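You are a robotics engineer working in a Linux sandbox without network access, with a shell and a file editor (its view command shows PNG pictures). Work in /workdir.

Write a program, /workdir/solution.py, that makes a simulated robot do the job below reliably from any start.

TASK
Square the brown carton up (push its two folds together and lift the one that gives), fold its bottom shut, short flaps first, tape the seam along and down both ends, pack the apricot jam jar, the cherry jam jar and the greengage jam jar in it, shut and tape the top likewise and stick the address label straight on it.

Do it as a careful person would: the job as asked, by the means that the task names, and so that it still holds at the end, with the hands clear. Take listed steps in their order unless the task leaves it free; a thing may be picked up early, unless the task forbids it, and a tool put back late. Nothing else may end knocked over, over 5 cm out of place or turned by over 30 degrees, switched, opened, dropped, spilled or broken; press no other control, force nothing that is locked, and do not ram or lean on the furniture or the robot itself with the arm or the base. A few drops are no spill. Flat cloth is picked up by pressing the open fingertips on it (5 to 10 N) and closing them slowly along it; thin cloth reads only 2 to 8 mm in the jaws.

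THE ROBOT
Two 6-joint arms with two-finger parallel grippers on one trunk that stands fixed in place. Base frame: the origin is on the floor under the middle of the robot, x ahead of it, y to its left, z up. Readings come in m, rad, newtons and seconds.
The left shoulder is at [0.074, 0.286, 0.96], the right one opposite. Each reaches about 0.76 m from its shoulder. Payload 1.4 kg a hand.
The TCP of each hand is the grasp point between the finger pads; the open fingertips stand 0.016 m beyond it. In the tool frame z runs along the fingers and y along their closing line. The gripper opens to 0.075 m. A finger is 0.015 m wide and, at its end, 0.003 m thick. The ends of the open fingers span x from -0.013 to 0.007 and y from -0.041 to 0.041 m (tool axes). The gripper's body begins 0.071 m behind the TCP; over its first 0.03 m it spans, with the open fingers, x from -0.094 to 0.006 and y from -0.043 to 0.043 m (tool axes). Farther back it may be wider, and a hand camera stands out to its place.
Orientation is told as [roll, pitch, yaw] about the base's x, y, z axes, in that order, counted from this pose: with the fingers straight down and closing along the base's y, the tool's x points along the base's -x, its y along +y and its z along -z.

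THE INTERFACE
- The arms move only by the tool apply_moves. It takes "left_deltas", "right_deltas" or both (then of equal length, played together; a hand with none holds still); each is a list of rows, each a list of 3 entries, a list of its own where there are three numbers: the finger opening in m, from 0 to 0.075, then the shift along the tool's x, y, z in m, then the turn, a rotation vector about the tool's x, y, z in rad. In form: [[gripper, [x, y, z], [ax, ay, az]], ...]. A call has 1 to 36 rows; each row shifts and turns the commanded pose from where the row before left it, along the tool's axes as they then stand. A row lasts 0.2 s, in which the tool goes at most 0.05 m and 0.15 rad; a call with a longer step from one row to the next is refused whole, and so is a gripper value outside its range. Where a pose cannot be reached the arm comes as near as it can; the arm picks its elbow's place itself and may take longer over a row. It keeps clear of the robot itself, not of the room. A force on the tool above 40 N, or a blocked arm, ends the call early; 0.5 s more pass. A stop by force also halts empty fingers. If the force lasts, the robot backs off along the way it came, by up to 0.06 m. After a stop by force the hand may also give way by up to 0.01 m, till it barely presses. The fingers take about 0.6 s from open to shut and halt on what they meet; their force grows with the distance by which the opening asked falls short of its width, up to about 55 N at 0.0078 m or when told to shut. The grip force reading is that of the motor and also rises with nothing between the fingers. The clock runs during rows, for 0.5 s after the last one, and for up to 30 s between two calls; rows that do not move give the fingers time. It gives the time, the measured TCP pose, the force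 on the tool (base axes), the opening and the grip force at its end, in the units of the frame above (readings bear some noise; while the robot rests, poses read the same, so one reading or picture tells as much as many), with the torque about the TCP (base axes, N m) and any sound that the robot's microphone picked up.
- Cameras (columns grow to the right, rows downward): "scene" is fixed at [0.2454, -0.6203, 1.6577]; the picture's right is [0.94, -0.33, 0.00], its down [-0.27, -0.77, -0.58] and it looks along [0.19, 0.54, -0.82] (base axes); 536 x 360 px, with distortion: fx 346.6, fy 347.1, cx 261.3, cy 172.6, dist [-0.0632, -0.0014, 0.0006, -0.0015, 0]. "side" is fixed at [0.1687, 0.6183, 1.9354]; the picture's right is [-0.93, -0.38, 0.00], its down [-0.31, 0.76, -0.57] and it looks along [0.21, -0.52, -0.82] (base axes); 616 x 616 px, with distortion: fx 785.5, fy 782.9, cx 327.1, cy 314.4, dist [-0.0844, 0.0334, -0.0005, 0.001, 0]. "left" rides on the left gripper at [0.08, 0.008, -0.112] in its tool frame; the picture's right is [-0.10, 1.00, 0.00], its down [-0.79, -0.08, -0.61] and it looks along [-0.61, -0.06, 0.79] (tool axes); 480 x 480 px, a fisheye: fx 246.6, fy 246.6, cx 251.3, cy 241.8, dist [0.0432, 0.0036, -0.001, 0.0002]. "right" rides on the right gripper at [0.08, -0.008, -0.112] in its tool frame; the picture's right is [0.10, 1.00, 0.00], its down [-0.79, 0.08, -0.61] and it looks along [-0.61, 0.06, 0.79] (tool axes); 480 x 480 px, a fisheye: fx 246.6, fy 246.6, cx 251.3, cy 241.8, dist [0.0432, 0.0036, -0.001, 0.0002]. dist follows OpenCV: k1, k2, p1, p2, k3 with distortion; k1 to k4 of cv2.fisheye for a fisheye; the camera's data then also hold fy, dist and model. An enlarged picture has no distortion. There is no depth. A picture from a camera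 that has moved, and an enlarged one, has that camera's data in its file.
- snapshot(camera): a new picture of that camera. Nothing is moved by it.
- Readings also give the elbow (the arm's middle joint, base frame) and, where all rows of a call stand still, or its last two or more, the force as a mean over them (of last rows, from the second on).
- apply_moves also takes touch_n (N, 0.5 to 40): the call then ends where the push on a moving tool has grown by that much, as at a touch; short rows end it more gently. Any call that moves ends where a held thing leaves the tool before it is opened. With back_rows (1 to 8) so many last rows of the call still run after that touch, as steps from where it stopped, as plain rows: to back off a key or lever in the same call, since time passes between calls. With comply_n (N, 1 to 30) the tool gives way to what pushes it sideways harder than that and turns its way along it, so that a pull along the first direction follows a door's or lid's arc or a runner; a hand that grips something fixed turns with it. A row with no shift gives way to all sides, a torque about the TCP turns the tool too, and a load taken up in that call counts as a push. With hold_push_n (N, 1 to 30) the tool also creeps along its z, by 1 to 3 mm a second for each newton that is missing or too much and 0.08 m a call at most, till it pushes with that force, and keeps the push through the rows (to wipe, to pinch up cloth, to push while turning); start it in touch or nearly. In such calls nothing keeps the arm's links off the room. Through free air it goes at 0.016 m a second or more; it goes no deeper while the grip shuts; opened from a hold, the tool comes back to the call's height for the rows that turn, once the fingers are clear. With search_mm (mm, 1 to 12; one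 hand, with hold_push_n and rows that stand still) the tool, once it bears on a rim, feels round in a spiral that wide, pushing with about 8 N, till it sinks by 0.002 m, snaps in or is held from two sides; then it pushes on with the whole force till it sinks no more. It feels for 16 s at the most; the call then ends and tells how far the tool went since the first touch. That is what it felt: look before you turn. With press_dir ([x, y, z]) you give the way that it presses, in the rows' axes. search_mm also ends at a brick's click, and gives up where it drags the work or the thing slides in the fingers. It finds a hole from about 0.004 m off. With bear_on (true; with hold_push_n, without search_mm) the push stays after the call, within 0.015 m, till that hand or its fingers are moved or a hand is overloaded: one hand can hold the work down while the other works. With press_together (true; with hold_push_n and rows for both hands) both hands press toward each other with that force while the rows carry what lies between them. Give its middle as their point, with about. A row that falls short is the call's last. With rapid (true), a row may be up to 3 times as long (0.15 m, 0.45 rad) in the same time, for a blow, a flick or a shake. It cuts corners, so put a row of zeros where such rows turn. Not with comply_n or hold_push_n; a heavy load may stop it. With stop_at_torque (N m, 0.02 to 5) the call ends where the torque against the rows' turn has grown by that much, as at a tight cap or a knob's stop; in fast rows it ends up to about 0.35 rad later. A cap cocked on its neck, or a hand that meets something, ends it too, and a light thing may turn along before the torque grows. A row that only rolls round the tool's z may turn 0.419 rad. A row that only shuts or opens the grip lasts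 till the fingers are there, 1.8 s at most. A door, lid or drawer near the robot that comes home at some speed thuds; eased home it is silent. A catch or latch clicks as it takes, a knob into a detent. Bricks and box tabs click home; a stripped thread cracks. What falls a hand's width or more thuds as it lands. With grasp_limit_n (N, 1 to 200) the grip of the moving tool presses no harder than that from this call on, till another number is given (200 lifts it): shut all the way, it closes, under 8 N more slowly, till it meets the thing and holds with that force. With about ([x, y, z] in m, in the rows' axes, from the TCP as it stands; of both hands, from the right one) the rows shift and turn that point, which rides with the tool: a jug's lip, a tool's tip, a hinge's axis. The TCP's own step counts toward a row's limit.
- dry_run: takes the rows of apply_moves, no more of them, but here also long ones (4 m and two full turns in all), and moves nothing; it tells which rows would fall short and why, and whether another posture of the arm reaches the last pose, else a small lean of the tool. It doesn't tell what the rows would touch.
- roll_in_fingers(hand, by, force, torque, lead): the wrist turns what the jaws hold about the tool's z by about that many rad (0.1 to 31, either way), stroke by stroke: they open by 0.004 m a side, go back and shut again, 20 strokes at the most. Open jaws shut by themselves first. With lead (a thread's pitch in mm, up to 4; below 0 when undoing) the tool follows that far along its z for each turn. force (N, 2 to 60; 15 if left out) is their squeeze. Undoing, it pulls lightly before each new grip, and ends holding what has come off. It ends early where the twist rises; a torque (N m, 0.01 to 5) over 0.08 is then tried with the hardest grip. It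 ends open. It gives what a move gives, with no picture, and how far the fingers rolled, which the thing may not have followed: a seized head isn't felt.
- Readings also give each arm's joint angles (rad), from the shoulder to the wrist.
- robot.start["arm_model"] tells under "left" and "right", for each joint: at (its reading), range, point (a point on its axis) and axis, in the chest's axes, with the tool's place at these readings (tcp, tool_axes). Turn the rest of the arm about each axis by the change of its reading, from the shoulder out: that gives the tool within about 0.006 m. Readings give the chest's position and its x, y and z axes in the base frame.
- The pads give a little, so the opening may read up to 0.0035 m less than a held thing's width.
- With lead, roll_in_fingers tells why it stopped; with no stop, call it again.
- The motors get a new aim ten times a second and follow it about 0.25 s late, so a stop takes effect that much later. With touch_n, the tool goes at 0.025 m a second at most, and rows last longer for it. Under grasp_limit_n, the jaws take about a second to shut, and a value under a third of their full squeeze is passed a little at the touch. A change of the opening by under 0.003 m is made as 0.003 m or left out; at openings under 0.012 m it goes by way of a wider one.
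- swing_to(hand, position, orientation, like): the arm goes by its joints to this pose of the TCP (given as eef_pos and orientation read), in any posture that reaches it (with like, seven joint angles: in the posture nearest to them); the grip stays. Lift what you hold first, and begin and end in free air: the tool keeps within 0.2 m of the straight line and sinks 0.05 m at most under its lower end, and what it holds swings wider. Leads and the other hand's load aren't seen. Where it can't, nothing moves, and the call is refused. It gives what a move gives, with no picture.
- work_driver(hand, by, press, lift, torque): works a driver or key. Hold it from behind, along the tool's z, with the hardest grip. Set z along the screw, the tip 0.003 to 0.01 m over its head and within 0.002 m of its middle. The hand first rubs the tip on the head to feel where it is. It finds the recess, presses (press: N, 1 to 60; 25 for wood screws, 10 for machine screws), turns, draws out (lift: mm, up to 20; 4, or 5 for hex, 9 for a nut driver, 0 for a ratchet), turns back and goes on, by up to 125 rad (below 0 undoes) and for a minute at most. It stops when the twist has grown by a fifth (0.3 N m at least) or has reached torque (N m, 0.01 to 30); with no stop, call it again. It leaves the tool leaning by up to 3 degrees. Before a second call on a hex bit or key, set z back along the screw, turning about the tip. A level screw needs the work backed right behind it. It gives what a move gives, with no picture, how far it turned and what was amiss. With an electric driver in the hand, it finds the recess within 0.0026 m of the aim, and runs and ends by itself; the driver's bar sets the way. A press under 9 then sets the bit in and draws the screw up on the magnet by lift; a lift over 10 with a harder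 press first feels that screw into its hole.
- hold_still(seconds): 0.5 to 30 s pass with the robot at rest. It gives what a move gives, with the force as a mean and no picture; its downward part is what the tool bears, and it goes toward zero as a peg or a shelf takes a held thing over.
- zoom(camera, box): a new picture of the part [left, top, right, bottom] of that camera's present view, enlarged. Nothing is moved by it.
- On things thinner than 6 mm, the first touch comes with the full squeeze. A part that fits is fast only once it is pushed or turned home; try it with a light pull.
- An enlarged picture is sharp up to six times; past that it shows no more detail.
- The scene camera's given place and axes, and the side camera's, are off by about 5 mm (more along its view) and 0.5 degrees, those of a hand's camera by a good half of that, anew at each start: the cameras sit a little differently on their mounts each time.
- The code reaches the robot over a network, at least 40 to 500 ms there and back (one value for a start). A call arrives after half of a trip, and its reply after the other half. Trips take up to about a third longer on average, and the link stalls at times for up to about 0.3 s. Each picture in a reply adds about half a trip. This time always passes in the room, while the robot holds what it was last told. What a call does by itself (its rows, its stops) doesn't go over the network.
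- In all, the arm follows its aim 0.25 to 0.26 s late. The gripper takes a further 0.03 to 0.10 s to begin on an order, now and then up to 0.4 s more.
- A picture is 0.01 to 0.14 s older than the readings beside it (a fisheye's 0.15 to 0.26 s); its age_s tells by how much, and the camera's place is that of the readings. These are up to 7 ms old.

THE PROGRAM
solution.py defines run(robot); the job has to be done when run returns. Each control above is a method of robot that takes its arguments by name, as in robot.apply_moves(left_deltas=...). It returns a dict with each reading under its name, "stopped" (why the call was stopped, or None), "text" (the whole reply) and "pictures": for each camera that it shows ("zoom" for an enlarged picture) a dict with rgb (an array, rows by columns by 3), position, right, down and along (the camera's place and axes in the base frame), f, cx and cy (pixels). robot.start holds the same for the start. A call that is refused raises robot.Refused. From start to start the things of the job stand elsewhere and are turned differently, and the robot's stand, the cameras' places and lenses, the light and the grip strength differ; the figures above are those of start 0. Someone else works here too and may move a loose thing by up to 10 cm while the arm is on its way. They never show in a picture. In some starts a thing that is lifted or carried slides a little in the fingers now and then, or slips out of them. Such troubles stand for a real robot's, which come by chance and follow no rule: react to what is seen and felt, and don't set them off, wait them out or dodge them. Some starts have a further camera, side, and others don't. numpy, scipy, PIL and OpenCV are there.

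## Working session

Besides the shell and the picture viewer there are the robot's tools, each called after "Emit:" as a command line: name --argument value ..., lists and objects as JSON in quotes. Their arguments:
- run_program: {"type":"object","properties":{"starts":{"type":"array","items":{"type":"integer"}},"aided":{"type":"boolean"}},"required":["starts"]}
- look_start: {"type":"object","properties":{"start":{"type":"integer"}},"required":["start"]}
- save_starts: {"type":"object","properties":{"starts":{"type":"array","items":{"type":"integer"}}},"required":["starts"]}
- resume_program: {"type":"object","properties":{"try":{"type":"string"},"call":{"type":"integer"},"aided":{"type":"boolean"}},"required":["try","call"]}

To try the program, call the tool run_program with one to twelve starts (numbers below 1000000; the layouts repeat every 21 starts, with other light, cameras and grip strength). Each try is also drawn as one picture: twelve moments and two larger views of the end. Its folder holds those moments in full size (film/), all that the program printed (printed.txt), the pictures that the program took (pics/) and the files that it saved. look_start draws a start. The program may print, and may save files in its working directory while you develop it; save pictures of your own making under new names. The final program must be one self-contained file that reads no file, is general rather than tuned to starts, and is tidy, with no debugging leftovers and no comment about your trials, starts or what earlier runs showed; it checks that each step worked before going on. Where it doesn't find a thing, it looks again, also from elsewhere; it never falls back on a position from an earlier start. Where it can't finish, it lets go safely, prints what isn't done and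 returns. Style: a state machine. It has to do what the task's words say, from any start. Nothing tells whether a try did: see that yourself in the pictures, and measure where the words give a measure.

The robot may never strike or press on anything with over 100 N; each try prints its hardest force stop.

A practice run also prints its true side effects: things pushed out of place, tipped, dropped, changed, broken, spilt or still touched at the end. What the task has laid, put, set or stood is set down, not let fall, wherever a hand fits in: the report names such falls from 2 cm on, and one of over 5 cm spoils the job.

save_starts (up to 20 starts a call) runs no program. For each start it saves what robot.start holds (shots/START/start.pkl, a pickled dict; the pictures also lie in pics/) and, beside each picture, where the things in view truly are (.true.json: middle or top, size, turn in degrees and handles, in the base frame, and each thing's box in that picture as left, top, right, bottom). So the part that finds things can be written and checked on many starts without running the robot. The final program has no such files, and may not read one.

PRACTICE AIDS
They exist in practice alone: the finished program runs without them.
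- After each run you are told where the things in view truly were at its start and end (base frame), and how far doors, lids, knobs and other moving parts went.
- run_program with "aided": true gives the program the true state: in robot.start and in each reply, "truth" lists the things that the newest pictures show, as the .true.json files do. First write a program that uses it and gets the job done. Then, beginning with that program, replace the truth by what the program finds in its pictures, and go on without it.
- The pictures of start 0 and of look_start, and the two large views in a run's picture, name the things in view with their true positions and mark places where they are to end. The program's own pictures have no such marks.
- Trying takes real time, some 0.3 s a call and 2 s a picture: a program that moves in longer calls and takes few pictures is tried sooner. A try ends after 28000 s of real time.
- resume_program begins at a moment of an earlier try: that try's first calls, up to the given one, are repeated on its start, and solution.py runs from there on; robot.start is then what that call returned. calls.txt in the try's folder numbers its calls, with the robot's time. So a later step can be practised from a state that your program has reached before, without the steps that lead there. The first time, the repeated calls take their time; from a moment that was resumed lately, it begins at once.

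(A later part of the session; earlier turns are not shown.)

```bash
cd /workdir/dev; cat job3.py dbg.py
```

```text
    def tip_over(self):
        """Takes the carton's near corners between both hands' pads and stands it on its far end."""
        self.attempt('tip the carton on its end', 3)
        self.peer(self.box, *HANDS)
        box, goal = self.find_box(), self.spot

        def clasp(at, s, z, lean, force, gap=0.):
            aims = {}
            for hand, side in ('left', 1), ('right', -1):
                R = frame(rotv(-at.e * side * .92) @ -Z, x=-at.e)
                aim = Aim(at.centre + at.way(s, side * (WIDE + gap), z), R, .075, -at.w * side * force, pad(.075, -np.sign(R[2, 1])))
                aims[hand] = leaning(hand, aim, -at.w, lean)
            return aims

        def play(*steps, **how):
            return self.move(**{hand: [aims[hand] for aims in steps] for hand in HANDS}, **how)

        over = clasp(box, -.08, .22, .5, 0, .035)
        self.move(**{hand: aim.but(by_joints=True) for hand, aim in over.items()}, speed=.25)
        play(clasp(box, -.075, .14, .5, 0, .018))
        self.settle(*HANDS)
        self.show('ready'); self.picture('left'); self.picture('right')
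        play(clasp(box, -.075, .14, .5, 1), clasp(box, -.075, .14, .5, 7), speed=.05)
        self.show('squeezed')
        for s, z, lean in (-.05, .19, .4), (-.02, .225, .25), (0, .245, .1), (.035, .215, .05), (.075, .175, 0):
            play(clasp(goal if z > .19 or s > 0 else box, s, z, lean, 7), speed=.07)
            self.show(f'z {z}'); self.angles()
        play(clasp(goal, .075, .175, 0, 0), clasp(goal, .075, .18, 0, 0, .02), clasp(goal, .04, .26, .3, 0, .04), speed=.08)
        self.park(*HANDS)
        self.picture('scene')
        return 'turn_over'

    def turn_over(self):
        """Takes the carton, which stands on its end, by a long flap and sets it down on its bottom."""
        self.attempt('set the carton on its bottom', 3)
        self.peer(self.spot, 'left')
        box, goal = self.find_tipped(), self.spot

        def pinch(at, s, z, lean, grip=0, force=NONE):
            R = frame(rotv(-at.w * lean) @ -Z, x=-at.e)
            return Aim(at.centre + at.way(s, -WIDE + .002, z), R, grip, force, TIP)

        def hold(s, z):
            return leaning('left', pinch(goal, s, z, 0), -goal.w, .1)

        self.move(left=[pinch(box, -.125, .23, .9, .04).but(by_joints=True), pinch(box, -.1, .14, 1.3, .04)], speed=.25)
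        self.settle('left')
        self.picture('left')
        self.move(left=pinch(box, -.055, .125, 1.45, .04), speed=.08)
        self.move(left=pinch(box, -.055, .125, 1.45), rest=3)
        self.show('shut', 'left'); self.angles()
        if self.left.width < .001: raise Trouble('missed the flap')
        self.move(left=[pinch(box, -.055, .17, 1.3), pinch(goal, -.04, .205, .8), hold(-.03, .205), hold(-.025, .17)], speed=.1)
        self.show('edge', 'left'); self.angles()
        self.move(left=hold(-.025, .17), rest=2, options=dict(grasp_limit_n=4))
        for s, z in (0, .157), (.02, .136):
            self.move(left=hold(s, z).but(force=-Z * 2), speed=.06)
            self.show(f'z {z}', 'left'); self.angles()
        down = self.left.aim.but(force=NONE)
        self.move(left=down.but(grip=.025), rest=1, options=dict(grasp_limit_n=200))
        self.move(left=leaning('left', down.but(goal.way(-.03, 0, .07), grip=.025), -goal.w), speed=.1)
        self.park('left')
        self.picture('scene')
        self.end, self.seam = 'top', SEAM_ON_BOTTOM
        return 'pack'

    def pack(self):
        """Sets the next jar into the carton; the hand's wide side goes toward the carton's middle."""
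        name = JARS[self.packed]
        self.attempt('pack the ' + name, 4)
        s, camera_side, tilt = ((.067, 1, .5), (.003, 1, .02), (-.064, -1, .3))[self.packed]
        self.peer(self.spot, 'right')
        box = self.box = self.find_box()

        def holding(place, yaw):
            return Aim(place, rz(yaw) @ rx(math.pi) @ ry(tilt), .075, point=TIP)

        def grip_at(place):
            grips = [holding(vec(place[0], place[1], JAR_TOP - .018), turn)
                     for turn in np.arange(1.6, 3.2, .1)]
            return first_in_reach(grips, lambda aim: [('right', aim), ('right', aim.but(Z * .05))], .15)

        def inside(s, z):
            aim = holding(box.centre + box.e * s + Z * z, box.yaw + (camera_side < 0) * math.pi).but(grip=0)
            aim = leaning('right', aim, box.e)
            return aim.but(box.w * (aim.R[:, 2] @ box.w) * np.clip(.174 - z, 0, .1) * .7)

        grip = grip_at(self.find_jar(name))
        self.move(right=leaning('right', grip.but(Z * .17), -Y).but(by_joints=True), speed=.25)
        self.picture('right')
        self.move(right=grip.but(Z * .05), speed=.2)
        self.settle('right')
        self.picture('right')
        self.move(right=grip, speed=.07)
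        self.move(right=grip.but(grip=0), rest=4)
        self.show('shut', 'right')
        if not MOCK and self.right.width < .04: raise Trouble('missed the jar')
        self.right.load = JAR_LOAD
        self.move(right=[grip.but(Z * .04, grip=0), leaning('right', grip.but(Z * .18, grip=0), -Y)], speed=.15)
        self.move(right=inside(s * .5, .245).but(by_joints=True), speed=.2)
        self.settle('right')
        self.show('over', 'right'); self.picture('right')
        self.move(right=[inside(s * .5, .19), inside(s * .7, .14), inside(s, .1), inside(s, .075)], speed=.08)
        self.show('in', 'right'); self.angles()
        self.move(right=inside(s, .052), speed=.04)
        self.right.load = None
        self.move(right=inside(s, .05), speed=.04)
        self.show('down', 'right'); print(self.TT[name]["centre"], self.TT[name]["tilt"])
        self.move(right=inside(s, .052).but(grip=.064), rest=2)
        self.move(right=[aim.but(grip=.064) for aim in (inside(s, .085), inside(s * .7, .14), inside(s * .5, .21))], speed=.1)
        self.picture('right')
        print(self.TT[name]["centre"], self.TT[name]["tilt"])
        self.packed += 1
        return 'pack' if self.packed < len(JARS) else 'fold_short'

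    def pinching(self, centre, yaw, tilt, grip=0, back=0.):
        """The left hand at the near end of a label that lies there, tilted about the label's short side."""
        Q = rz(yaw)
        R = Q @ ry(tilt) @ rz(self.slant) @ frame(X, y=-Z)
        return Aim(centre + Q @ vec(-.042, -.015 * self.slant, 0) - R[:, 2] * back, R, grip, point=TIP)

    def label(self):
        """Pinches the label where it stands out over the feeder and lifts it off."""
        self.attempt('pick up the label', 4)
        self.peer(self.box, *HANDS)
        self.park('right')
        box = self.box = self.find_box()
        centre, yaw = self.find_label()

        def poses(option):
            self.slant, tilt = option
            return [('left', aim) for aim in (self.pinching(centre, yaw, tilt), self.pinching(centre, yaw, tilt, back=.04),
                                              self.pinching(box.at(0, .028, .006), box.yaw, .55))]

        self.slant, tilt = first_in_reach([(slant, tilt) for tilt in (.55, .7, .85, 1.) for slant in (-.3, -.5, -.7, .3)], poses, .12)
        print('slant', self.slant, tilt)
        ready = self.pinching(centre, yaw, tilt, .04, .04)
        self.move(left=[self.pinching(centre + Z * .1, yaw, tilt + .1, .075, .01).but(by_joints=True)], speed=.25)
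        self.picture('left')
        self.move(left=[ready.but(Z * .03), ready], speed=.12)
        self.settle('left')
        self.picture('left')
        self.move(left=self.pinching(centre, yaw, tilt, .04), speed=.06)
        self.move(left=self.pinching(centre, yaw, tilt), rest=4)
        self.show('shut', 'left')
        self.move(left=[self.pinching(centre + Z * .02, yaw, tilt, back=.015), self.pinching(centre + vec(.02, -.02, .14), yaw, tilt)], speed=.1)
        self.picture('left')
        return 'stick'

    def stick(self):
        """Lays the label on the carton from its free end; the right hand pins it and then rubs it down."""
        box = self.box

        def laying(s, h, tilt, grip=0, back=0.):
            return self.pinching(box.at(s, .028, h), box.yaw, tilt, grip, back)

        def rub(s, h, down=0, t=0.):
            return leaning('right', Aim(box.at(s, .028 + t, h), frame(-Z, x=-box.w), 0, -Z * down, TIP), box.e, .55)

        self.move(left=laying(.04, .105, .15).but(by_joints=True), speed=.18)
        self.settle('left')
        self.picture('left'); print(self.TT['address label'])
        self.move(left=[laying(.03, .05, .2), laying(.015, .025, .4), laying(0, .01, .55)],
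                  right=[rub(.04, .15, t=-.08).but(by_joints=True)], speed=.1)
        self.settle('left')
        self.show('laid', 'left'); self.picture('left'); print(self.TT['address label'])
        self.move(right=[rub(.035, .06), rub(.035, .02)], speed=.12)
        self.settle('right')
        self.move(right=[rub(.035, 0, 2), rub(.035, 0, 8)], speed=.05)
        self.show('pinned')
        self.move(left=laying(0, .014, .55, .014), rest=2)
        self.move(left=[laying(-.03, .014, .55, .014), laying(-.04, .02, .55, .014, .05)], speed=.06)
        self.move(left=laying(-.04, .1, .55, .014, .05).but(box.w * .05), speed=.15)
        self.park('left')
        for s in .05, .018, .002, -.014, -.03, -.046:
            self.move(right=[self.right.aim.but(Z * .018, force=NONE), rub(s, .018), rub(s, 0, 2), rub(s, 0, 8)], speed=.08)
        self.move(right=[rub(s, .03), rub(0, .1, t=-.08)], speed=.15)
        self.peer(box, 'right')
        self.park('right')
        self.look('done', box.at(0, 0, 0), .3); print(self.TT['address label'])
        return None

import pickle, json, base64
from PIL import Image
np.set_printoptions(precision=4, suppress=True, linewidth=170)
STATE = None; MOCK = False; BODY = None; FROM = None; UNTIL = None; PICS = True; STRICT = False; TOP = False; QUIET = True
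import builtins
def print(*a, **k):
    with open('log.txt', 'a') as f: builtins.print(*a, **k, file=f)
    if a and str(a[0]).startswith(('TROUBLE', 'wall', 'WATCH', 'not done', 'END')): builtins.print(*a, **k)
class Dev(Job):
    n = 0; T = {}; fresh = {}; was = None; state = 'calibrate'; mock_width = .003
    def call(self, name, **args):
        r = Job.call(self, name, **args); self.n += 1; self.last = r
        if r.get('clock') is not None: self.clock = r['clock']
        if r.get('truth'): self.T = {t['name'].replace('brown carton ', ''): t for t in r['truth']}; self.TT = {**self.TT, **self.T}
        if name == 'snapshot': self.fresh = {**(self.fresh if self.was == name else {}), **self.T}
        self.was = name
        odd = [l for l in r['text'].split('\n') if not l.startswith(('stop', 'clock', 'left_', 'right_', 'chest', 'left joints', 'right joints', 'picture', 'zoom', 'heard' if QUIET else 'zoom'))]
        if name == 'apply_moves' and (odd or r['stopped']): print(f'[{self.n}]', r['stopped'], [o[:200] for o in odd])
        return r
    def move(self, *a, **k):
        why = Job.move(self, *a, **k)
        if MOCK: self.heard = 'heard: snap, rip'
        if why == 'out of reach' and STRICT: raise Trouble('OUT OF REACH')
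        return why
    def mark(self, tag=''):
        d = {k: v for k, v in self.__dict__.items() if k not in ('robot', 'last')}; d['zeros'] = ZEROS
        pickle.dump(d, open(f'state_{self.n}.pkl', 'wb')); print(f'== mark {tag} call {self.n} t={self.clock}')
    def show(self, tag, *hs):
        for h in hs or HANDS:
            a = self.arms[h]
            print(f'{tag} {h[0]} p', np.round(a.at(a.aim.point), 3), 'err', np.round((a.at(a.aim.point) - a.aim.p) * 1e3), 'deg', np.round(np.degrees(logr(a.R @ a.aim.R.T)), 1), 'F', a.force, 'w', a.width, 'm %.2f' % margin(h, a.aim.tcp, a.aim.R))
    def snap(self, cam, name, box=None):
        r = self.call('zoom', camera=cam, box=box) if box else self.call('snapshot', camera=cam)
        p = r['pictures']['zoom' if box else cam]; name = f'p{self.n:03d}_{name}'
        Image.fromarray(p['rgb']).save(name + '.png'); pickle.dump((p, r.get('truth'), {h: (a.p, a.R, a.width) for h, a in self.arms.items()}), open(name + '.pkl', 'wb'))
        return p
    def look(self, name, P, size=.55, cam=None):
        cam = cam or ('side' if 'side' in self.cams else 'scene')
        c = self.cams[cam]; P = np.array(P, float)
        u, v = project(c, P); h = size / 2 * c['f'] / norm(P - c['position']); H, W = c['shape']
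        self.snap(cam, name, [int(max(0, u - h * W / H)), int(max(0, v - h)), int(min(W, u + h * W / H)), int(min(H, v + h))])
        self.angles(name)
    def angles(self, tag=''):
        c = self.T.get('brown carton', {}); i = self.T.get('inside', {})
        print('  ', tag, ' '.join(f"{''.join(w[0] for w in k.split())}={t['now']:.0f}" for k, t in sorted(self.T.items()) if 'now' in t), i.get('top'), i.get('yaw'), 'tilt', c.get('tilt'))
    def depth(self):
        if MOCK: return
        t = self.T.get('back bottom flap'); u = self.T.get('back wall'); v = self.T.get('back top flap')
        if not t or not (u or v): return
        c = vec(*t['centre']); d = unit(c - vec(*(u or v)['centre'])); e = vec(*t['axis']); e = e * np.sign(e @ self.right.R[:, 0])
        p = self.right.at(self.right.aim.point) - c
        print('   in flap: s %.3f depth %.3f off %.3f' % (.255 + p @ e, .0375 - p @ d, p @ np.cross(d, e)), 'tool', np.round(self.right.R[:, 2] @ np.column_stack([e, d, np.cross(d, e)]), 2))
    def world(self):
        T = self.T0; out = []
        for k in ('label feeder', 'jam board', 'apricot jam jar', 'cherry jam jar', 'greengage jam jar'):
            if k in T and k not in getattr(self, 'gone', ()): out.append((k, vec(*T[k]['centre']), rz(rad(T[k]['yaw'])), vec(*T[k]['size']) / 2))
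        out.append(('~table', vec(.9, 0, .7), np.eye(3), vec(.62, 1, .04)))
        if self.state not in ('calibrate', 'survey', 'pry', 'square', 'stand', 'turn_over', 'tip_over'):
            b = getattr(self, 'box', self.spot); H = b.seam
            out.append(('~carton', b.centre + Z * H / 2, b.Q, vec(.105, .075, H / 2)))
            if self.state in ('fold_short', 'pack'):
                for t in (-1, 1): out.append((f'~long{t}', b.centre + Z * (H + .037) + b.w * t * .073, b.Q, vec(.102, .002, .038)))
            if self.state == 'pack':
                out.pop(-3)
                for t in (-1, 1): out.append((f'short{t}', b.centre + Z * (H + .07) / 2 + b.e * t * .103, b.Q, vec(.002, .075, (H + .07) / 2)))
                for t in (-1, 1): out.append((f'long{t}', b.centre + Z * (H + .075) / 2 + b.w * t * .073, b.Q, vec(.105, .002, (H + .075) / 2)))
        return out
    def calibrate(self):
        if MOCK: globals()['calibration'] = lambda p: ({h: np.zeros(6) for h in HANDS}, {}, {})
        return Job.calibrate(self)
    def find_scene(self):
        T = self.T0 = {**self.T0, **self.TT}; jars = [vec(*t['centre']) for k, t in T.items() if k.endswith('jar')]
        feeder = vec(*T['address label']['centre']) + X * .026; board = vec(*T['jam board']['centre'])
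        edge = min(feeder[0] - .075, board[0] - .11)
        gun = locate_gun(self.picture('scene'), vec(.66, -.26), (.6, .4), .002)[1]
        self.spot = Box((max(.45, edge + .09), np.clip(board[1] + .275, -.01, .04)), WORK_YAW, SEAM_ON_FLAPS)
        self.taping_spot = Box((self.spot.centre[0], np.clip(gun[1] + .215 - (gun[0] - .6) * .4, self.spot.centre[1], .06)), WORK_YAW, SEAM_ON_FLAPS); print('spot', self.spot.centre, self.taping_spot.centre, gun)
    def picture(self, camera):
        if MOCK: return Job.picture(self, camera)
        p = Job.picture(self, camera)
        Image.fromarray(p['rgb']).save(f'q{self.n:03d}_{self.state}_{camera}.jpg', quality=90)
        pickle.dump((p, self.last.get('truth'), {h: (a.p, a.R, a.width) for h, a in self.arms.items()}, self.TT), open(f'q{self.n:03d}_{self.state}_{camera}.pkl', 'wb'))
        return p
    def find_flat(self):
        i = self.TT['inside']; yaw = rad(i['yaw'] + 90); Q = rz(yaw)
        return Flat(vec(*i['top']) + Q @ vec(.042, .105, 0), yaw)
    def find_box(self):
        seam = self.seam
        if MOCK: return Box((self.box if self.state in ('fold_long', 'aim_gun', 'tip_over', 'label') else self.spot).centre, self.spot.yaw, seam)
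        T = self.fresh
        for c in self.fixed:
            if 'inside' not in T: self.snap(c, 'x'); T = {**T, **self.T}
        f = T.get('brown carton'); th = rad(T.get('left wall', T.get('right wall', {})).get('now', 90))
        yaw0 = rad((f or T.get('back wall') or T['inside'])['yaw']); yaw = (yaw0 - WORK_YAW + math.pi / 2) % math.pi + WORK_YAW - math.pi / 2
        if 'inside' in T: c = vec(*T['inside']['top']) + rz(yaw0) @ X * .075 * math.cos(th)
        elif 'left wall' in T and 'right wall' in T: c = (vec(*T['left wall']['centre']) + T['right wall']['centre']) / 2
        elif 'back wall' in T and f: c = (vec(*f['centre']) + T['back wall']['centre']) / 2
        else:
            c = vec(*(f or T['back wall'])['centre']); w = rz(yaw) @ Y
            c = c + w * .074 * np.sign((self.spot.centre - c) @ w)
        print('box', c, deg(yaw), deg(th))
        return Box(c, yaw, seam, math.cos(th))
    def both(self):
        self.snap('scene', 'boxs'); T = {**self.T}; self.snap('side' if 'side' in self.cams else 'scene', 'boxs'); T.update(self.T); return T
    def find_tipped(self):
        if MOCK: return Box(self.spot.at(.02, 0), self.spot.yaw, .21)
        T = self.fresh; i = vec(*T['inside']['top']); n = i - (T.get('brown carton') or T['back wall'])['centre']
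        n = unit(vec(n[0], n[1], 0)); a = math.atan2(n[1], n[0]); side = np.sign(n @ self.spot.w); yaw = a - side * math.atan2(.076, .042)
        print('tipped', i, deg(yaw)); return Box(i - rz(yaw) @ X * .078, yaw, .21)
    def find_label(self):
        t = self.TT['address label']; return vec(*t['centre']), rad(t['yaw'] + 90)
    def roller_truly(self):
        t = self.T.get('red tape gun')
        if not t or MOCK: return None
        c, h = vec(*t['centre']), vec(*t['handles'][0]); R = self.right.R
        a = unit(c - h); b = unit(R[:, 1] - a * (a @ R[:, 1])); k = math.atan2(17, 93)
        u, v = a * math.cos(k) + b * math.sin(k), b * math.cos(k) - a * math.sin(k)
        return c + u * .1415 + v * .0503
    def true_roller(self):
        p = self.roller_truly()
        return None if p is None else np.round(self.box.Q.T @ (p - self.box.at(0, 0)) * 1e3)
    def find_roller(self):
        p = self.roller_truly()
        if p is None: print('NO GUN TRUTH'); return 0.
        print('roller error', np.round(self.box.Q.T @ (p - self.right.at(ROLLER)) * 1e3))
        return (self.right.at(ROLLER) - p) @ self.box.w
    packed = 0
    def find_jar(self, name):
        self.gone = JARS[:self.packed + 1]
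        return vec(*self.TT[name]['centre'])
def run(robot):
    global BODY
    b = BODY = Dev(robot); b.last = robot.start; b.clock = 0
    if STATE:
        import io
        class U(pickle.Unpickler):
            def find_class(s, m, n): return globals()[n] if n in globals() and not m.startswith('numpy') else super().find_class(m, n)
        b.__dict__.update(U(io.BytesIO(base64.b64decode(STATE))).load()); ZEROS.update(b.zeros)
    else:
        b.cams = {k: {**{a: v for a, v in p.items() if a != 'rgb'}, 'shape': p['rgb'].shape[:2], 'axes': np.column_stack([p['right'], p['down'], p['along']])} for k, p in robot.start['pictures'].items()}
        b.T = b.T0 = b.TT = {t['name'].replace('brown carton ', ''): t for t in robot.start.get('truth', [])}
    b.state = FROM or b.state
    if FROM and not STATE:
        b.find_scene(); b.park(*HANDS)
        if FROM in ('pack', 'label', 'stick') or TOP: b.gone = JARS * (FROM != 'pack'); b.end, b.seam = 'top', SEAM_ON_BOTTOM
    for _ in range(60):
        if b.state in (None, UNTIL) or not hasattr(b, b.state): break
        try:
            b.state = getattr(b, b.state)()
        except Trouble as e:
            print('TROUBLE', b.state, b.n, e); b.picture('scene'); break
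        b.mark(b.state)
```

```bash
cd /workdir/dev; cat see0.py see1.py
```

```text
def unblocked(picture, hands):
    """Marks the picture's pixels that neither the lens's rim nor these hands cover; a hand is a pose and an opening."""
    clear = np.ones(picture['rgb'].shape[:2], np.uint8)
    if picture.get('model') == 'fisheye':
        rows, columns = np.indices(clear.shape)
        clear[np.hypot(columns - picture['cx'], rows - picture['cy']) > picture['f'] * 1.1] = 0
    for p, R, opening in hands:
        g = opening / 2
        parts = [[(x, y, z) for x in (-.094, .008) for y in (-.05, .05) for z in (-.068, -.1)],
                 [(x, y, z) for x in (-.08, -.008) for y in (-.035, .035) for z in (-.1, -.2)]]
        for side in -1, 1:
            slices = [[(x, side * y, z) for x in (low, .007) for y in (g - .001, g + thick)]
                      for z, low, thick in ((.017, -.013, .004), (-.045, -.047, .022), (-.07, -.094, .042))]
            parts += [slices[0] + slices[1], slices[1] + slices[2]]
        for part in parts:
            corners = p + np.array(part) @ R.T
            share = np.linspace(0, 1, 5)[:, None, None, None]
            points = (corners[:, None] * share + corners * (1 - share)).reshape(-1, 3)
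            points = points[(points - picture['position']) @ picture['axes'][:, 2] > .005]
            if len(points) > 2:
                outline = cv2.convexHull(np.clip(project(picture, points), -9999, 9999).astype(np.int32))
                cv2.fillConvexPoly(clear, outline, 0)
    return {**picture, 'clear': cv2.erode(clear, np.ones((9, 9), np.uint8))}


class View:
    """A picture laid out on a plane: columns run along `right`, rows along `down`, `step` metres apart."""
    def __init__(self, picture, centre, size, step, right=-Y, down=-X):
        self.centre, self.step, self.right, self.down = centre, step, right, down
        self.shape = round(size[1] / step), round(size[0] / step)
        rows, columns = np.indices(self.shape)
        pixels = project(picture, self.place(columns, rows)).astype(np.float32)
        self.rgb = cv2.remap(picture['rgb'], pixels, None, cv2.INTER_LINEAR, borderMode=cv2.BORDER_REPLICATE).astype(np.float32)
        self.seen = cv2.remap(picture['clear'], pixels, None, cv2.INTER_NEAREST) > 0

    def place(self, column, row):
        across, along = np.asarray(column) - (self.shape[1] - 1) / 2, np.asarray(row) - (self.shape[0] - 1) / 2
        return self.centre + self.step * (across[..., None] * self.right + along[..., None] * self.down)


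def best_fit(layers, yaws, reach):
    """Slides and turns a pattern over level views of one size. A layer is a view, its evidence and the weights
    as a function of the thing's own x and y. Gives the best score, place and yaw."""
    view = layers[0][0]
    offsets = np.arange(-round(reach / view.step), round(reach / view.step) + 1) * view.step
    grid = offsets[None, :, None] * view.right + offsets[:, None, None] * view.down
    best = None
    for yaw in yaws:
        x, y = grid @ rz(yaw)[:, 0], grid @ rz(yaw)[:, 1]
        score = sum(cv2.filter2D(((evidence - .5) * layer.seen).astype(np.float32), -1, weights(x, y).astype(np.float32),
                                 borderType=cv2.BORDER_CONSTANT) for layer, evidence, weights in layers)
        row, column = np.unravel_index(score.argmax(), score.shape)
        if best is None or score[row, column] > best[0]:
            best = float(score[row, column]), view.place(column, row), yaw
    return best


def contrast(distance, band):
    """Weights that take the mean inside an outline less the mean in a band round it, given the distance from it."""
    inside, around = np.clip(.5 - distance / .002, 0, 1), np.clip(.5 - np.abs(distance - band / 2) / .002 + band / .004, 0, 1)
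    return inside / inside.sum() - around / around.sum()


def rectangle(x, y, half_x, half_y):
    return np.maximum(np.abs(x) - half_x, np.abs(y) - half_y)


def redness(rgb):
    r, g, b = np.moveaxis(rgb, -1, 0)
    return np.clip(((r - g) - 1.5 * np.abs(g - b)) / (r + 30) * 8, 0, 1)


def locate_gun(pictures, centre, size, step):
    """The tape gun on its side, by its red hub and handle: score, the place to grip, the way toward its head."""
    layers = []
    for picture in pictures:
        hub, handle = (View(picture, vec(centre[0], centre[1], TABLE + z), (size, size), step) for z in (.054, .029))
        layers += [(hub, redness(hub.rgb), lambda x, y: contrast(np.hypot(x - .0905, y - .0257) - .037, .012) / 2 / len(pictures)),
                   (handle, redness(handle.rgb), lambda x, y: contrast(rectangle(x + .038, y, .062, .016), .016) / 2 / len(pictures))]
    return best_fit(layers, np.radians(np.arange(-126, -53, step * 1500)), .145)


ZERO_ERROR, PLAY = vec(.016, .003, .004, .03, .025, .03), vec(.003, .0015, .001, .004, .004, .003)
MOUNT_ERROR = {True: np.repeat([.002, .004], 3), False: np.repeat([.005, .007], 3)}


def crossing(v):
    """The matrices that take the cross product with these vectors."""
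    return np.cross(np.eye(3), v[..., None, :])


def corrected(picture, joints, mount):
    """The picture with its camera where it truly is, given the errors of the joints' readings and of its mount."""
    place, axes = picture['position'] + picture['axes'] @ mount[:3], picture['axes'] @ rotv(mount[3:])
    hand = picture['camera']
    if hand in HANDS:
        (p0, R0, _), (p1, R1, _) = fk(hand, picture['q'] - ZEROS[hand]), fk(hand, picture['q'] + joints)
        place, axes = p1 + R1 @ R0.T @ (place - p0), R1 @ R0.T @ axes
    return {**picture, 'position': place, 'axes': axes}


def features(picture):
    """The picture's SIFT features: their rays in the camera's axes, and their descriptors."""
    grey = cv2.createCLAHE(2., (4, 4)).apply(cv2.cvtColor(picture['rgb'], cv2.COLOR_RGB2GRAY))
    points, descriptors = cv2.SIFT_create(1800, contrastThreshold=.015).detectAndCompute(grey, picture['clear'])
    if len(points) < 20:
        return np.zeros((0, 3)), np.zeros((0, 128))
    return rays_of(picture, np.array([point.pt for point in points]) - .25), np.sqrt(descriptors / descriptors.sum(1, keepdims=True))


def matches(pictures, found, a, b):
    """The numbers of the features that two pictures share."""
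    (rays_a, looks_a), (rays_b, looks_b) = found[a], found[b]
    if min(len(rays_a), len(rays_b)) == 0:
        return np.zeros((2, 0), int)
    normals = np.cross(unit(pictures[b]['position'] - pictures[a]['position']), rays_a @ pictures[a]['axes'].T)
    alike = looks_a @ looks_b.T * (np.abs((normals @ pictures[b]['axes']).astype(np.float32) @ rays_b.T.astype(np.float32)) < .16)
    partner, (second, first) = alike.argmax(1), np.partition(alike, -2, axis=1)[:, -2:].T
    good = np.nonzero((1 - first < .62 * (1 - second)) & (first > .85) & (alike.argmax(0)[partner] == np.arange(len(partner))))[0]
    if len(good) >= 12:
        ends = [rays[:, :2] / rays[:, 2:] for rays in (rays_a[good], rays_b[partner[good]])]
        fits = cv2.findEssentialMat(*ends, np.eye(3), cv2.RANSAC, .99, .008, 400)[1]
        if fits is not None and fits.sum() >= 12:
            return np.array([good, partner[good]])[:, fits[:, 0] > 0]
    return np.zeros((2, 0), int)


def tracks(pictures):
    """Each sighting of a spot that shows in several pictures: the picture's number, the spot's number, the ray."""
    found = [features(picture) for picture in pictures]
    starts = np.cumsum([0] + [len(rays) for rays, _ in found])
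    links = np.hstack([matches(pictures, found, a, b) + starts[[a, b], None] for b in range(len(found)) for a in range(b)])
    spot = connected_components(coo_matrix((np.ones(links.shape[1]), links), (starts[-1],) * 2), directed=False)[1]
    count = np.bincount(spot)[spot]
    kept = np.nonzero((count > 1) & (count <= len(found)))[0]
    return np.searchsorted(starts, kept, 'right') - 1, np.unique(spot[kept], return_inverse=True)[1], np.vstack([rays for rays, _ in found])[kept]


def summed(index, values, count):
    total = np.zeros((count,) + values.shape[1:])
    np.add.at(total, index, values)
    return total


def calibration(pictures):
    """Adjusts the joints' zeros and the cameras' mounts until all pictures agree on the room and on the table's height.
    Gives both, and the number of sightings that agree."""
    view, spot, rays = tracks(pictures)
    cameras, views, spots = sorted({picture['camera'] for picture in pictures}), len(pictures), spot.max(initial=0) + 1
    spread = np.concatenate([ZERO_ERROR] * len(cameras) + [MOUNT_ERROR[camera in HANDS] for camera in cameras] + [PLAY] * views)
    blocks = [(cameras.index(picture['camera']), len(cameras) + cameras.index(picture['camera']), 2 * len(cameras) + k)
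              for k, picture in enumerate(pictures)]
    effect = np.zeros((views, 6, len(spread) // 6, 6))
    for k, (picture, (zero, mount, play)) in enumerate(zip(pictures, blocks)):
        effect[k, :, mount] = np.kron(np.eye(2), picture['axes'])
        if picture['camera'] in HANDS:
            effect[k, :, zero] = effect[k, :, play] = twists(picture['camera'], picture['q'], picture['position'])
    effect = effect.reshape(6 * views, -1)
    errors, weight, distance = np.zeros((len(spread) // 6, 6)), np.ones(len(spot)), np.ones(len(spot))
    for scale in .06, .04, .03, .02, .015, .01, .007, .005, .004, .003, .003, .003, .003:
        now = [corrected(picture, errors[zero] + errors[play], errors[mount]) for picture, (zero, mount, play) in zip(pictures, blocks)]
        eye = np.array([picture['position'] for picture in now])[view]
        ray = np.einsum('nij,nj->ni', np.array([picture['axes'] for picture in now])[view], rays)
        across = np.eye(3) - ray[:, :, None] * ray[:, None]
        for _ in range(3):
            pull = across * (weight / distance ** 2)[:, None, None]
            places = np.linalg.solve(summed(spot, pull, spots) + 1e-7 * np.eye(3), summed(spot, pull @ eye[..., None], spots))[..., 0]
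            sight = places[spot] - eye
            distance = np.maximum(np.linalg.norm(sight, axis=1), .1)
            miss = across @ sight[..., None] / distance[:, None, None]
            weight = ((sight * ray).sum(1) > .12) / (1 + (miss ** 2).sum((1, 2)) / scale ** 2) ** 2 + 1e-6
        by_place = across / distance[:, None, None]
        rows = np.concatenate([by_place, -by_place, crossing(ray), miss], 2)
        normal = rows.swapaxes(1, 2) @ rows * (weight / (.7 * scale) ** 2)[:, None, None]
        own, slope = summed(spot, normal[:, :3, :3], spots) + .01 * np.eye(3), summed(spot, normal[:, :3, 9], spots)
        height, vague = places[:, 2] - TABLE, np.sqrt(np.linalg.inv(own)[:, 2, 2])
        on_table = (scale < .011) * (vague < .006) / (1 + (height / np.maximum(1.2 * scale, 1.5 * vague)) ** 2) ** 2 / .003 ** 2
        own[:, 2, 2] += on_table
        slope[:, 2] += on_table * height
        shared = summed(spot * views + view, normal[:, :3, 3:9], spots * views).reshape(spots, views, 3, 6).swapaxes(1, 2).reshape(spots, 3, -1)
        reduced = np.linalg.solve(own, shared).reshape(3 * spots, -1)
        stiffness = block_diag(*summed(view, normal[:, 3:9, 3:9], views)) - shared.reshape(3 * spots, -1).T @ reduced
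        push = summed(view, normal[:, 3:9, 9], views).ravel() - reduced.T @ slope.ravel()
        errors -= np.linalg.solve(effect.T @ stiffness @ effect + np.diag(spread ** -2), effect.T @ push + errors.ravel() / spread ** 2).reshape(-1, 6)
    agreeing = {camera: int(sum((weight[view == k] > .3).sum() for k, picture in enumerate(pictures) if picture['camera'] == camera)) for camera in cameras}
    return dict(zip(cameras, errors)), dict(zip(cameras, errors[len(cameras):])), agreeing
```

```bash
cd /workdir/dev; cat see2.py see3.py; cat mock.py dog.py
```

```text
BLURS = (1.2, 2.5, 5., 10.)


def with_edges(picture):
    """Adds, for several blurs, how strongly each pixel lies on an edge: the cosine and sine of twice the edge's normal."""
    image = cv2.GaussianBlur(np.log(picture['rgb'].astype(np.float32) + 25), (0, 0), .8)
    across, down = cv2.Sobel(image, -1, 1, 0, scale=1 / 8), cv2.Sobel(image, -1, 0, 1, scale=1 / 8)
    xx, yy, xy = (across * across).mean(2), (down * down).mean(2), (across * down).mean(2)
    scale = (picture['clear'] / (xx + yy + .025 ** 2)).astype(np.float32)
    field, busy, edges = np.dstack([xx - yy, 2 * xy]) * scale[..., None], (xx + yy) * scale, []
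    for blur in BLURS:
        smooth = cv2.GaussianBlur(busy, (0, 0), blur * 1.3)
        ridge = np.dstack([cv2.Sobel(smooth, -1, 0, 2) - cv2.Sobel(smooth, -1, 2, 0), -2 * cv2.Sobel(smooth, -1, 1, 1)]) * blur ** 2 * .6
        layer = cv2.GaussianBlur(field, (0, 0), blur) - cv2.GaussianBlur(field, (0, 0), 3 * blur) + ridge
        edges.append(np.pad(layer * picture['clear'][..., None] * (1 + blur / 2), ((1, 1), (1, 1), (0, 0))))
    return {**picture, 'edges': edges}


def sampled(segments, spacing=.012):
    """Short pieces along these segments, each as its two ends."""
    pieces = []
    for a, b in np.array(segments, float):
        count = max(2, int(norm(b - a) / spacing + .51))
        share = (np.arange(count)[:, None] + [.3, .7]) / count
        pieces.append(a + share[..., None] * (b - a))
    return np.concatenate(pieces)


def in_sight(eye, points, panels):
    """Which points no panel hides from the eye; a panel is a corner and two sides."""
    rays, sight = eye - points, np.ones(len(points), bool)
    rays /= np.linalg.norm(rays, axis=1, keepdims=True)
    for corner, a, b in panels:
        dual = np.linalg.inv(np.column_stack([a, b, unit(np.cross(a, b))]))
        start, way = (points - corner) @ dual.T, rays @ dual.T
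        reach = -start[:, 2] / (way[:, 2] + 1e-9)
        hit = start[:, :2] + way[:, :2] * reach[:, None]
        sight &= ~((reach > 0) & (np.abs(start[:, 2]) > .0012) & (np.abs(hit - .5) < .495).all(1))
    return sight


def support(picture, pieces, blur):
    """How well the picture shows an edge along each piece, looking within about `blur` metres of it."""
    pixels = project(picture, pieces)
    middle, way = pixels.mean(-2), pixels[..., 1, :] - pixels[..., 0, :]
    distance = norm(pieces.reshape(-1, 3)[::7].mean(0) - picture['position'])
    layer = picture['edges'][int(np.argmin(np.abs(np.log(np.array(BLURS) * distance / (blur * picture['f'])))))]
    rows, columns = (np.clip(middle[..., k] + 1.5, 0, layer.shape[1 - k] - 1).astype(int) for k in (1, 0))
    field, (u, v) = layer[rows, columns], np.moveaxis(way, -1, 0)
    length = u * u + v * v + 1e-9
    return (field[..., 0] * (v * v - u * u) - field[..., 1] * 2 * u * v) / length * np.minimum(1, np.sqrt(length) / 2.5)


def placed(points, poses):
    """Points of a thing at several poses: x and y, yaw, and the skew of its own y axis."""
    x, y, yaw, skew = (poses[:, k].reshape(-1, *[1] * (points.ndim - 1)) for k in range(4))
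    s, t = points[..., 0] + skew * points[..., 1], np.sqrt(1 - skew * skew) * points[..., 1]
    return np.stack(np.broadcast_arrays(x + s * np.cos(yaw) - t * np.sin(yaw), y + s * np.sin(yaw) + t * np.cos(yaw),
                                        TABLE + points[..., 2]), -1)


def visible(pictures, pieces, panels, pose):
    """For each picture, which pieces of a thing's edges it can show."""
    corners = placed(np.array([(corner, corner + a, corner + b) for corner, a, b in panels]), pose[None])[0]
    panels = [(corner, a - corner, b - corner) for corner, a, b in corners]
    middles = placed(pieces.mean(1), pose[None])[0]
    return [in_sight(picture['position'], middles, panels) for picture in pictures]


def fitted(pictures, shape, pose, spread):
    """The pose, within about that spread, at which the shape's edges lie best on those in the pictures, and its score."""
    random, spread = np.random.default_rng(0), np.array(spread, float)
    count = np.prod(1 + spread / [.0065, .0065, .06, .15])
    poses = pose + random.uniform(-1, 1, (300 + int(count * 2), 4)) * spread
    width = min(max(spread[0], .1 * spread[2]), .035)
    while True:
        width *= .55
        pieces = sampled(shape[0], .025 if width > .015 else .012)
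        sights = visible(pictures, pieces, shape[1], pose)
        scores = sum(support(picture, placed(pieces[sight], poses), np.clip(width * .5, .0012, .008)).sum(1)
                     for picture, sight in zip(pictures, sights) if sight.any()) + np.zeros(len(poses))
        best = poses[np.argsort(-scores)[:20]]
        pose = best[0]
        if width < .0008:
            shown = sum((sight & in_picture(picture, placed(pieces.mean(1), pose[None])[0])).sum() for picture, sight in zip(pictures, sights))
            return best[:8].mean(0), float(scores.max() / (shown + 25))
        step = width * vec(.45, .45, 5, 6) * (spread > 0)
        poses = np.concatenate([best, best[np.arange(280) ** 2 * 20 // 280 ** 2] + random.normal(size=(280, 4)) * step])
        poses[:, 3] = np.clip(poses[:, 3], -.6, .6)


def in_picture(picture, points):
    columns, rows = np.moveaxis(project(picture, points), -1, 0)
    clear = np.pad(picture['clear'], 1)
    return clear[np.clip(rows + 1.5, 0, clear.shape[0] - 1).astype(int), np.clip(columns + 1.5, 0, clear.shape[1] - 1).astype(int)] > 0


def flap_shape(seam, side, angle):
    """The edges and the panel of a carton's upper flap."""
    s, t = side
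    outward, a = vec(s, t, 0), rad(angle)
    along, up = vec(t * (LONG - .004), s * (WIDE - .005), 0), (Z * math.cos(a) - outward * math.sin(a)) * FLAP
    hinge = vec(s * LONG, t * WIDE, seam - (.006 if s else .002))
    edges = [(hinge - along + up, hinge + along + up), (hinge - along, hinge - along + up), (hinge + along, hinge + along + up)]
    return edges, [(hinge - along, along * 2, up)]


def carton_shape(seam, angles):
    """The edges and panels of the standing carton, with its upper flaps folded in by these angles."""
    edges, panels = [], []
    for side, angle in zip(SIDES, angles):
        s, t = side
        along, middle, top = vec(t * LONG, s * WIDE, 0), vec(s * LONG, t * WIDE, 0), Z * (seam - (.006 if s else .002))
        panels.append((middle - along, along * 2, top))
        for offset in -.002, .002:
            face, half = middle + vec(s, t, 0) * offset, along * (1 + min(offset, 0) / LONG)
            levels = [NONE, top] + [Z * (seam - top[2] + .074)] * (seam > SEAM_ON_BOTTOM)
            edges += [(face - half + level, face + half + level) for level in levels]
            edges += [(face + half * k, face + half * k + top) for k in (-1, 1) if t]
        flap = flap_shape(seam, side, angle)
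        edges, panels = edges + flap[0], panels + flap[1]
    return edges, panels


def flap_angle(pictures, pose, seam, angles, number, play):
    """The angle, within that play, at which a flap best fits the pictures; it keeps its angle unless another fits clearly better."""
    edges, panels = carton_shape(seam, angles)
    own = flap_shape(seam, SIDES[number], angles[number])[0]
    rest = sampled([edge for edge in edges if not any(np.array_equal(edge, other) for other in own)], .008)
    del panels[2 * number + 1]
    options = np.arange(angles[number] - play, min(angles[number] + play, 108) + 1, 3)
    flaps = [flap_shape(seam, SIDES[number], angle) for angle in options]
    pieces = np.array([sampled(flap[0], .008) for flap in flaps])
    scores = 2.5 * np.exp(-((options - angles[number]) / 14) ** 2)
    for picture, sight in zip(pictures, visible(pictures, pieces.reshape(-1, 2, 3), panels, pose)):
        scores += (support(picture, placed(pieces, pose[None])[0], .002) * sight.reshape(len(options), -1)).sum(1)
    for picture, sight in zip(pictures, visible(pictures, rest, panels, pose)):
        shown = support(picture, placed(rest, pose[None])[0], .002) * sight
        scores += [shown @ visible([picture], rest, flap[1], pose)[0] for flap in flaps]
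    best = np.clip(scores.argmax(), 1, len(options) - 2)
    below, peak, above = scores[best - 1:best + 2]
    return float(options[best] + np.clip(1.5 * (above - below) / (abs(2 * peak - below - above) + 1e-9), -3, 3))


def locate_box(pictures, guess, reach, skew, plays):
    """The standing carton near the guess, with its flaps' angles within their plays, and how well it fits."""
    pose, angles = guess.pose, list(guess.angles)
    pose, score = fitted(pictures, carton_shape(guess.seam, angles), pose, (reach, reach, min(reach * 8, .6), skew))
    if any(plays):
        for number in 2, 3, 0, 1:
            if plays[number]:
                angles[number] = flap_angle(pictures, pose, guess.seam, angles, number, plays[number])
        pose, score = fitted(pictures, carton_shape(guess.seam, angles), pose, (.006, .006, .05, min(skew, .06)))
    return score, Box(pose[:2], pose[2], guess.seam, pose[3], angles)


def locate_tipped(pictures, guess, reach):
    """The carton that stands on its far end, with its open top toward the robot, and how well it fits."""
    edges, panels = carton_shape(SEAM_ON_BOTTOM, UPRIGHT)
    turn, shift = np.array([[0, 0, -1.], [0, 1, 0], [-1, 0, 0]]), vec(.086, 0, LONG + .002)
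    shape = np.array(edges) @ turn + shift, [(corner @ turn + shift, a @ turn, b @ turn) for corner, a, b in panels]
    pose, score = fitted(pictures, shape, vec(*guess.centre[:2], guess.yaw, 0), (reach, reach, min(reach * 8, .6), 0))
    return score, Box(pose[:2], pose[2], 2 * LONG)


def locate_flat(pictures, guess, reach):
    """The flat carton near the guess, and how well it fits."""
    corners = [vec(-.124, -.18, 0), vec(.124, -.18, 0), vec(.124, .18, 0), vec(-.124, .18, 0)]
    edges = [(corners[k - 1] + Z * z, corners[k] + Z * z) for k in range(4) for z in (.001, .01)]
    edges += [(vec(x * .05, .03, .011), vec(x * .122, .03, .011)) for x in (-1, 1)] * 3
    panels = [(corners[0] + Z * .01, X * .248, Y * .36)]
    pose, score = fitted(pictures, (edges, panels), vec(*guess.centre[:2], guess.yaw, 0), (reach, reach, min(reach * 4, .5), 0))
    return score, Flat(pose[:2], pose[2])


def locate_lids(pictures, centre, size, step):
    """The jars' lids at the centre's height, by their white discs in coloured rims: for each its score, place and hue."""
    def mean(layer, weights):
        return cv2.filter2D(layer.astype(np.float32), -1, (weights / weights.sum()).astype(np.float32), borderType=cv2.BORDER_CONSTANT)

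    views = [View(picture, centre, (size, size), step) for picture in pictures]
    x = np.arange(-round(.028 / step), round(.028 / step) + 1) * step
    y = x[:, None]
    radius = np.hypot(x, y)
    disc, rim = (np.clip((radius - low) / step + .5, 0, 1) * np.clip((high - radius) / step + .5, 0, 1) for low, high in ((-1, .018), (.021, .025)))
    sectors = [x * math.cos(a) + y * math.sin(a) > radius * .8 for a in np.arange(6) * math.pi / 3]
    total, count = 0, .3
    for view in views:
        r, g, b = np.moveaxis(view.rgb, -1, 0)
        white = np.minimum(b / (np.maximum(r, g) + 10), 1)
        steps = np.array([mean(white, disc * (radius > .012) * sector) - mean(white, rim * sector) for sector in sectors])
        seen = mean(view.seen, disc + rim) > .9
        total, count = total + seen * np.sqrt(np.clip(np.sort(steps, 0)[:3].mean(0) * 2, 0, 1)) * mean(white, disc), count + seen
    score, lids = total / count, []
    rows, columns = np.indices(score.shape)
    while len(lids) < 6 and score.max() > .15:
        row, column = np.unravel_index(score.argmax(), score.shape)
        distance = np.hypot(rows - row, columns - column) * step
        colours = np.concatenate([view.rgb[view.seen & (np.abs(distance - .0225) < .0025)] for view in views])
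        r, g, b = colours[np.argsort(colours.min(1) / (colours.max(1) + 15) - np.ptp(colours, axis=1) / 1e3)[:len(colours) // 2]].T
        lids.append((float(score.max()), views[0].place(column, row), deg(np.median(np.arctan2(3 ** .5 * (g - b), 2 * r - g - b)))))
        score[distance < .045] = 0
    return lids


def locate_label(pictures, centre, size, step, yaw=0.):
    """The white label that lies level at the centre's height: score, middle, and the yaw of its long side."""
    views = [View(picture, centre, (size, size), step) for picture in pictures]
    blot, layers = np.ones((round(.004 / step) * 2 + 1,) * 2), []
    for view in views:
        blue = cv2.morphologyEx(view.rgb[..., 2], cv2.MORPH_CLOSE, blot)
        paper = np.clip((blue + 10) / (cv2.dilate(blue, np.ones((round(.06 / step),) * 2)) + 10), .5, .9) * 2.5 - 1.25
        layers.append((view, paper * np.clip(blue / 60 - .5, 0, 1), lambda x, y: contrast(rectangle(x, y, .057, .038), .012) / len(views)))
    return best_fit(layers, yaw + np.radians(np.arange(-45, 45, step * 1000)), .084)


def locate_tape(picture, centre, across, along, length):
    """A strip of the orange tape that runs along through about that centre: how clearly it shows, and how far across it lies."""
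    view = View(picture, centre, (.13, length), .001, across, along)
    r, g, b = np.moveaxis(view.rgb + 8, -1, 0)
    profile = (np.log(np.sqrt(r * g) / b) * view.seen).sum(0) / (view.seen.sum(0) + 1e-6)
    rise = np.convolve(profile, np.repeat([1., -1.], 8) / 8, 'valid')
    clear = np.convolve(view.seen.mean(0) > .25, np.ones(16), 'valid') > 15
    edges = np.array([rise[:-48], -rise[48:]]) * [clear[:-48], clear[48:]]
    score = edges.min(0) + edges.mean(0)
    return float(score.max() / 2), (score.argmax() - (len(score) - 1) / 2) * .001
"""Runs /workdir/solution.py on an ideal arm with a frozen world: catches python errors, unreachable poses, near collisions."""
import sys, os, pickle, json, glob, numpy as np, types, io, contextlib
starts = [int(a) for a in sys.argv[1:]] or [0]
os.makedirs('/tmp/mock', exist_ok=True); os.chdir('/tmp/mock')
m = types.ModuleType('solution'); sys.modules['solution'] = m
exec(compile(open('/workdir/solution.py').read(), 'solution.py', 'exec'), m.__dict__)
exec(open('/workdir/dev/col.py').read(), m.__dict__)
worst = {}; near = {}; seen = {}; COL = int(os.environ.get('COL', 1)); LIM = float(os.environ.get('LIM', .008))
m.MOCK = True
if not os.environ.get('V'): m.print = lambda *a, **k: print(start, *a) if 'TROUBLE' in str(a[0]) else None
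oc = m.Arm.command
def cmd(self, aim):
    mg = m.margin(self.hand, aim.tcp, aim.R)
    if mg < worst.get(self.hand, (9,))[0]: worst[self.hand] = (mg, np.round(m.ik(self.hand, aim.tcp, aim.R)[0], 2), np.round(aim.tcp, 3))
    r = oc(self, aim)
    b = m.BODY
    if COL and b is not None:
        S = {h: m.hand_spheres(h, a.aim.tcp, a.aim.R, a.aim.grip, a.load is not None and a.load[0] > 3) for h, a in b.arms.items()}
        (n1, P1, r1), (n2, P2, r2) = S['left'], S['right']
        D = np.linalg.norm(P1[:, None] - P2[None], axis=2) - r1[:, None] - r2[None]; i, j = np.unravel_index(D.argmin(), D.shape)
        note(('arms',), D[i, j] - .007, f'L{n1[i]}-R{n2[j]}(+7)')
        self.lead = r
        if all(hasattr(a, 'lead') for a in b.arms.values()): note(('GUARD',), m.arm_gap(b.left.lead, b.right.lead), '')
        note((self.hand, 'TRUNK'), m.trunk_gap(*r) - .012, '')
        if np.linalg.norm(r[0] - aim.tcp) > .088: note((self.hand, 'LEAD'), .088 - np.linalg.norm(r[0] - aim.tcp), '')
        n, P, rr = S[self.hand]
        keep = np.array([k != 'finger' for k in n])
        for name, c, Q, half in b.world():
            d = m.box_dist(P, c, Q, half) - rr
            if name.startswith('~'): d = np.where(keep, d, 1)
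            note((self.hand, name), d.min(), n[d.argmin()])
    return r
REP = {}
def report(key, value, text):
    old = REP.setdefault(key, [9, '', set()]); old[2].add(start)
    if value < old[0]: old[:2] = value, f'{text} (start {start})'
def note(k, d, what):
    if d < near.get(k, (9,))[0]: near[k] = (d, what)
m.Arm.command = cmd
om = m.Body.move
def move(self, *a, **k):
    worst.clear(); near.clear(); r = om(self, *a, **k); f = sys._getframe(1)
    while f.f_code.co_name in ('go', 'move'): f = f.f_back
    for h, w in worst.items():
        key = (f.f_lineno, h)
        if w[0] < .05 and w[0] < seen.get(key, 9) - .03: seen[key] = w[0]; report((f.f_code.co_name, key[0], 'MARGIN', h), w[0], f'{w[0]:.2f} {w[1]} {w[2]}')
    for h, w in near.items():
        key = (f.f_lineno, h)
        if w[0] < LIM and w[0] < seen.get(key, 9) - .004 and w[0] < seen.get((f.f_code.co_name, h), 9) - .002: seen[f.f_code.co_name, h] = seen[key] = w[0]; report((f.f_code.co_name, 0, *h), w[0], f'{w[1]} {w[0]*1e3:.0f}mm line {key[0]}')
    return r
m.Body.move = move
oi = m.Arm.read
def read(self, r):
    oi(self, r)
    if hasattr(self, 'aim'):
        self.p, self.R, self.q, self.width = self.aim.tcp, self.aim.R, self.q_aim, self.aim.grip or getattr(m.BODY, 'mock_width', 0)
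m.Arm.read = read
m.Dev.show = m.Dev.angles = m.Dev.look = m.Dev.snap = m.Dev.mark = lambda *a, **k: None
class R:
    class Refused(Exception): pass
    def rep(s, **k): return {**S, 'text': 'clock every row is in reach', 'clock': round(R.t, 1), **k}
    def apply_moves(s, **k):
        for h in m.HANDS:
            for g, d, w in k.get(h + '_deltas', []): assert np.linalg.norm(d) <= .05 and np.linalg.norm(w) <= .15 and 0 <= g <= .075
        R.t += .7 + .2 * max(len(k.get(h + '_deltas', [])) for h in m.HANDS); return s.rep()
    def hold_still(s, seconds): R.t += seconds; return s.rep()
    def zoom(s, camera, box): return s.rep(pictures={'zoom': S['pictures'][camera]})
    def snapshot(s, camera): return {'text': '', 'stopped': None, 'pictures': S['pictures']}
    def __getattr__(s, n): return lambda **k: s.rep()
for start in starts:
    S = pickle.load(open(f'/workdir/shots/{start}/start.pkl', 'rb')); T = {}
    for f in glob.glob(f'/workdir/shots/{start}/pics/*.true.json'):
        for t in json.load(open(f))['things']: T[t['name']] = t
    S['truth'] = list(T.values()); R.start = S; R.t = 0; seen.clear(); m.BODY = None
    m.run(R())
print('sim time %.0f' % R.t)
for k, v in REP.items(): print(*k, v[1], 'n=%d' % len(v[2]))


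_run = run
def run(robot):
    import os, time, signal, threading, traceback
    def bark(*a):
        print('WATCHDOG', flush=True); traceback.print_stack(); raise SystemExit(1)
    try:
        signal.signal(signal.SIGALRM, bark); signal.alarm(DOGTIME)
    except Exception as e:
        print('no alarm', e)
    t = threading.Timer(DOGTIME + 30, lambda: os._exit(3)); t.daemon = True; t.start()
    t0 = time.time()
    import sys, types
    if __name__ not in sys.modules or not hasattr(sys.modules[__name__], "Arm"):
        m = sys.modules.get(Arm.__module__) or sys.modules.setdefault(Arm.__module__, types.ModuleType(Arm.__module__))
        m.__dict__.update({k: v for k, v in globals().items() if isinstance(v, type) and v.__module__ == Arm.__module__})
    try:
        _run(robot)
    finally:
        t.cancel(); print('wall %.0f s' % (time.time() - t0))
```

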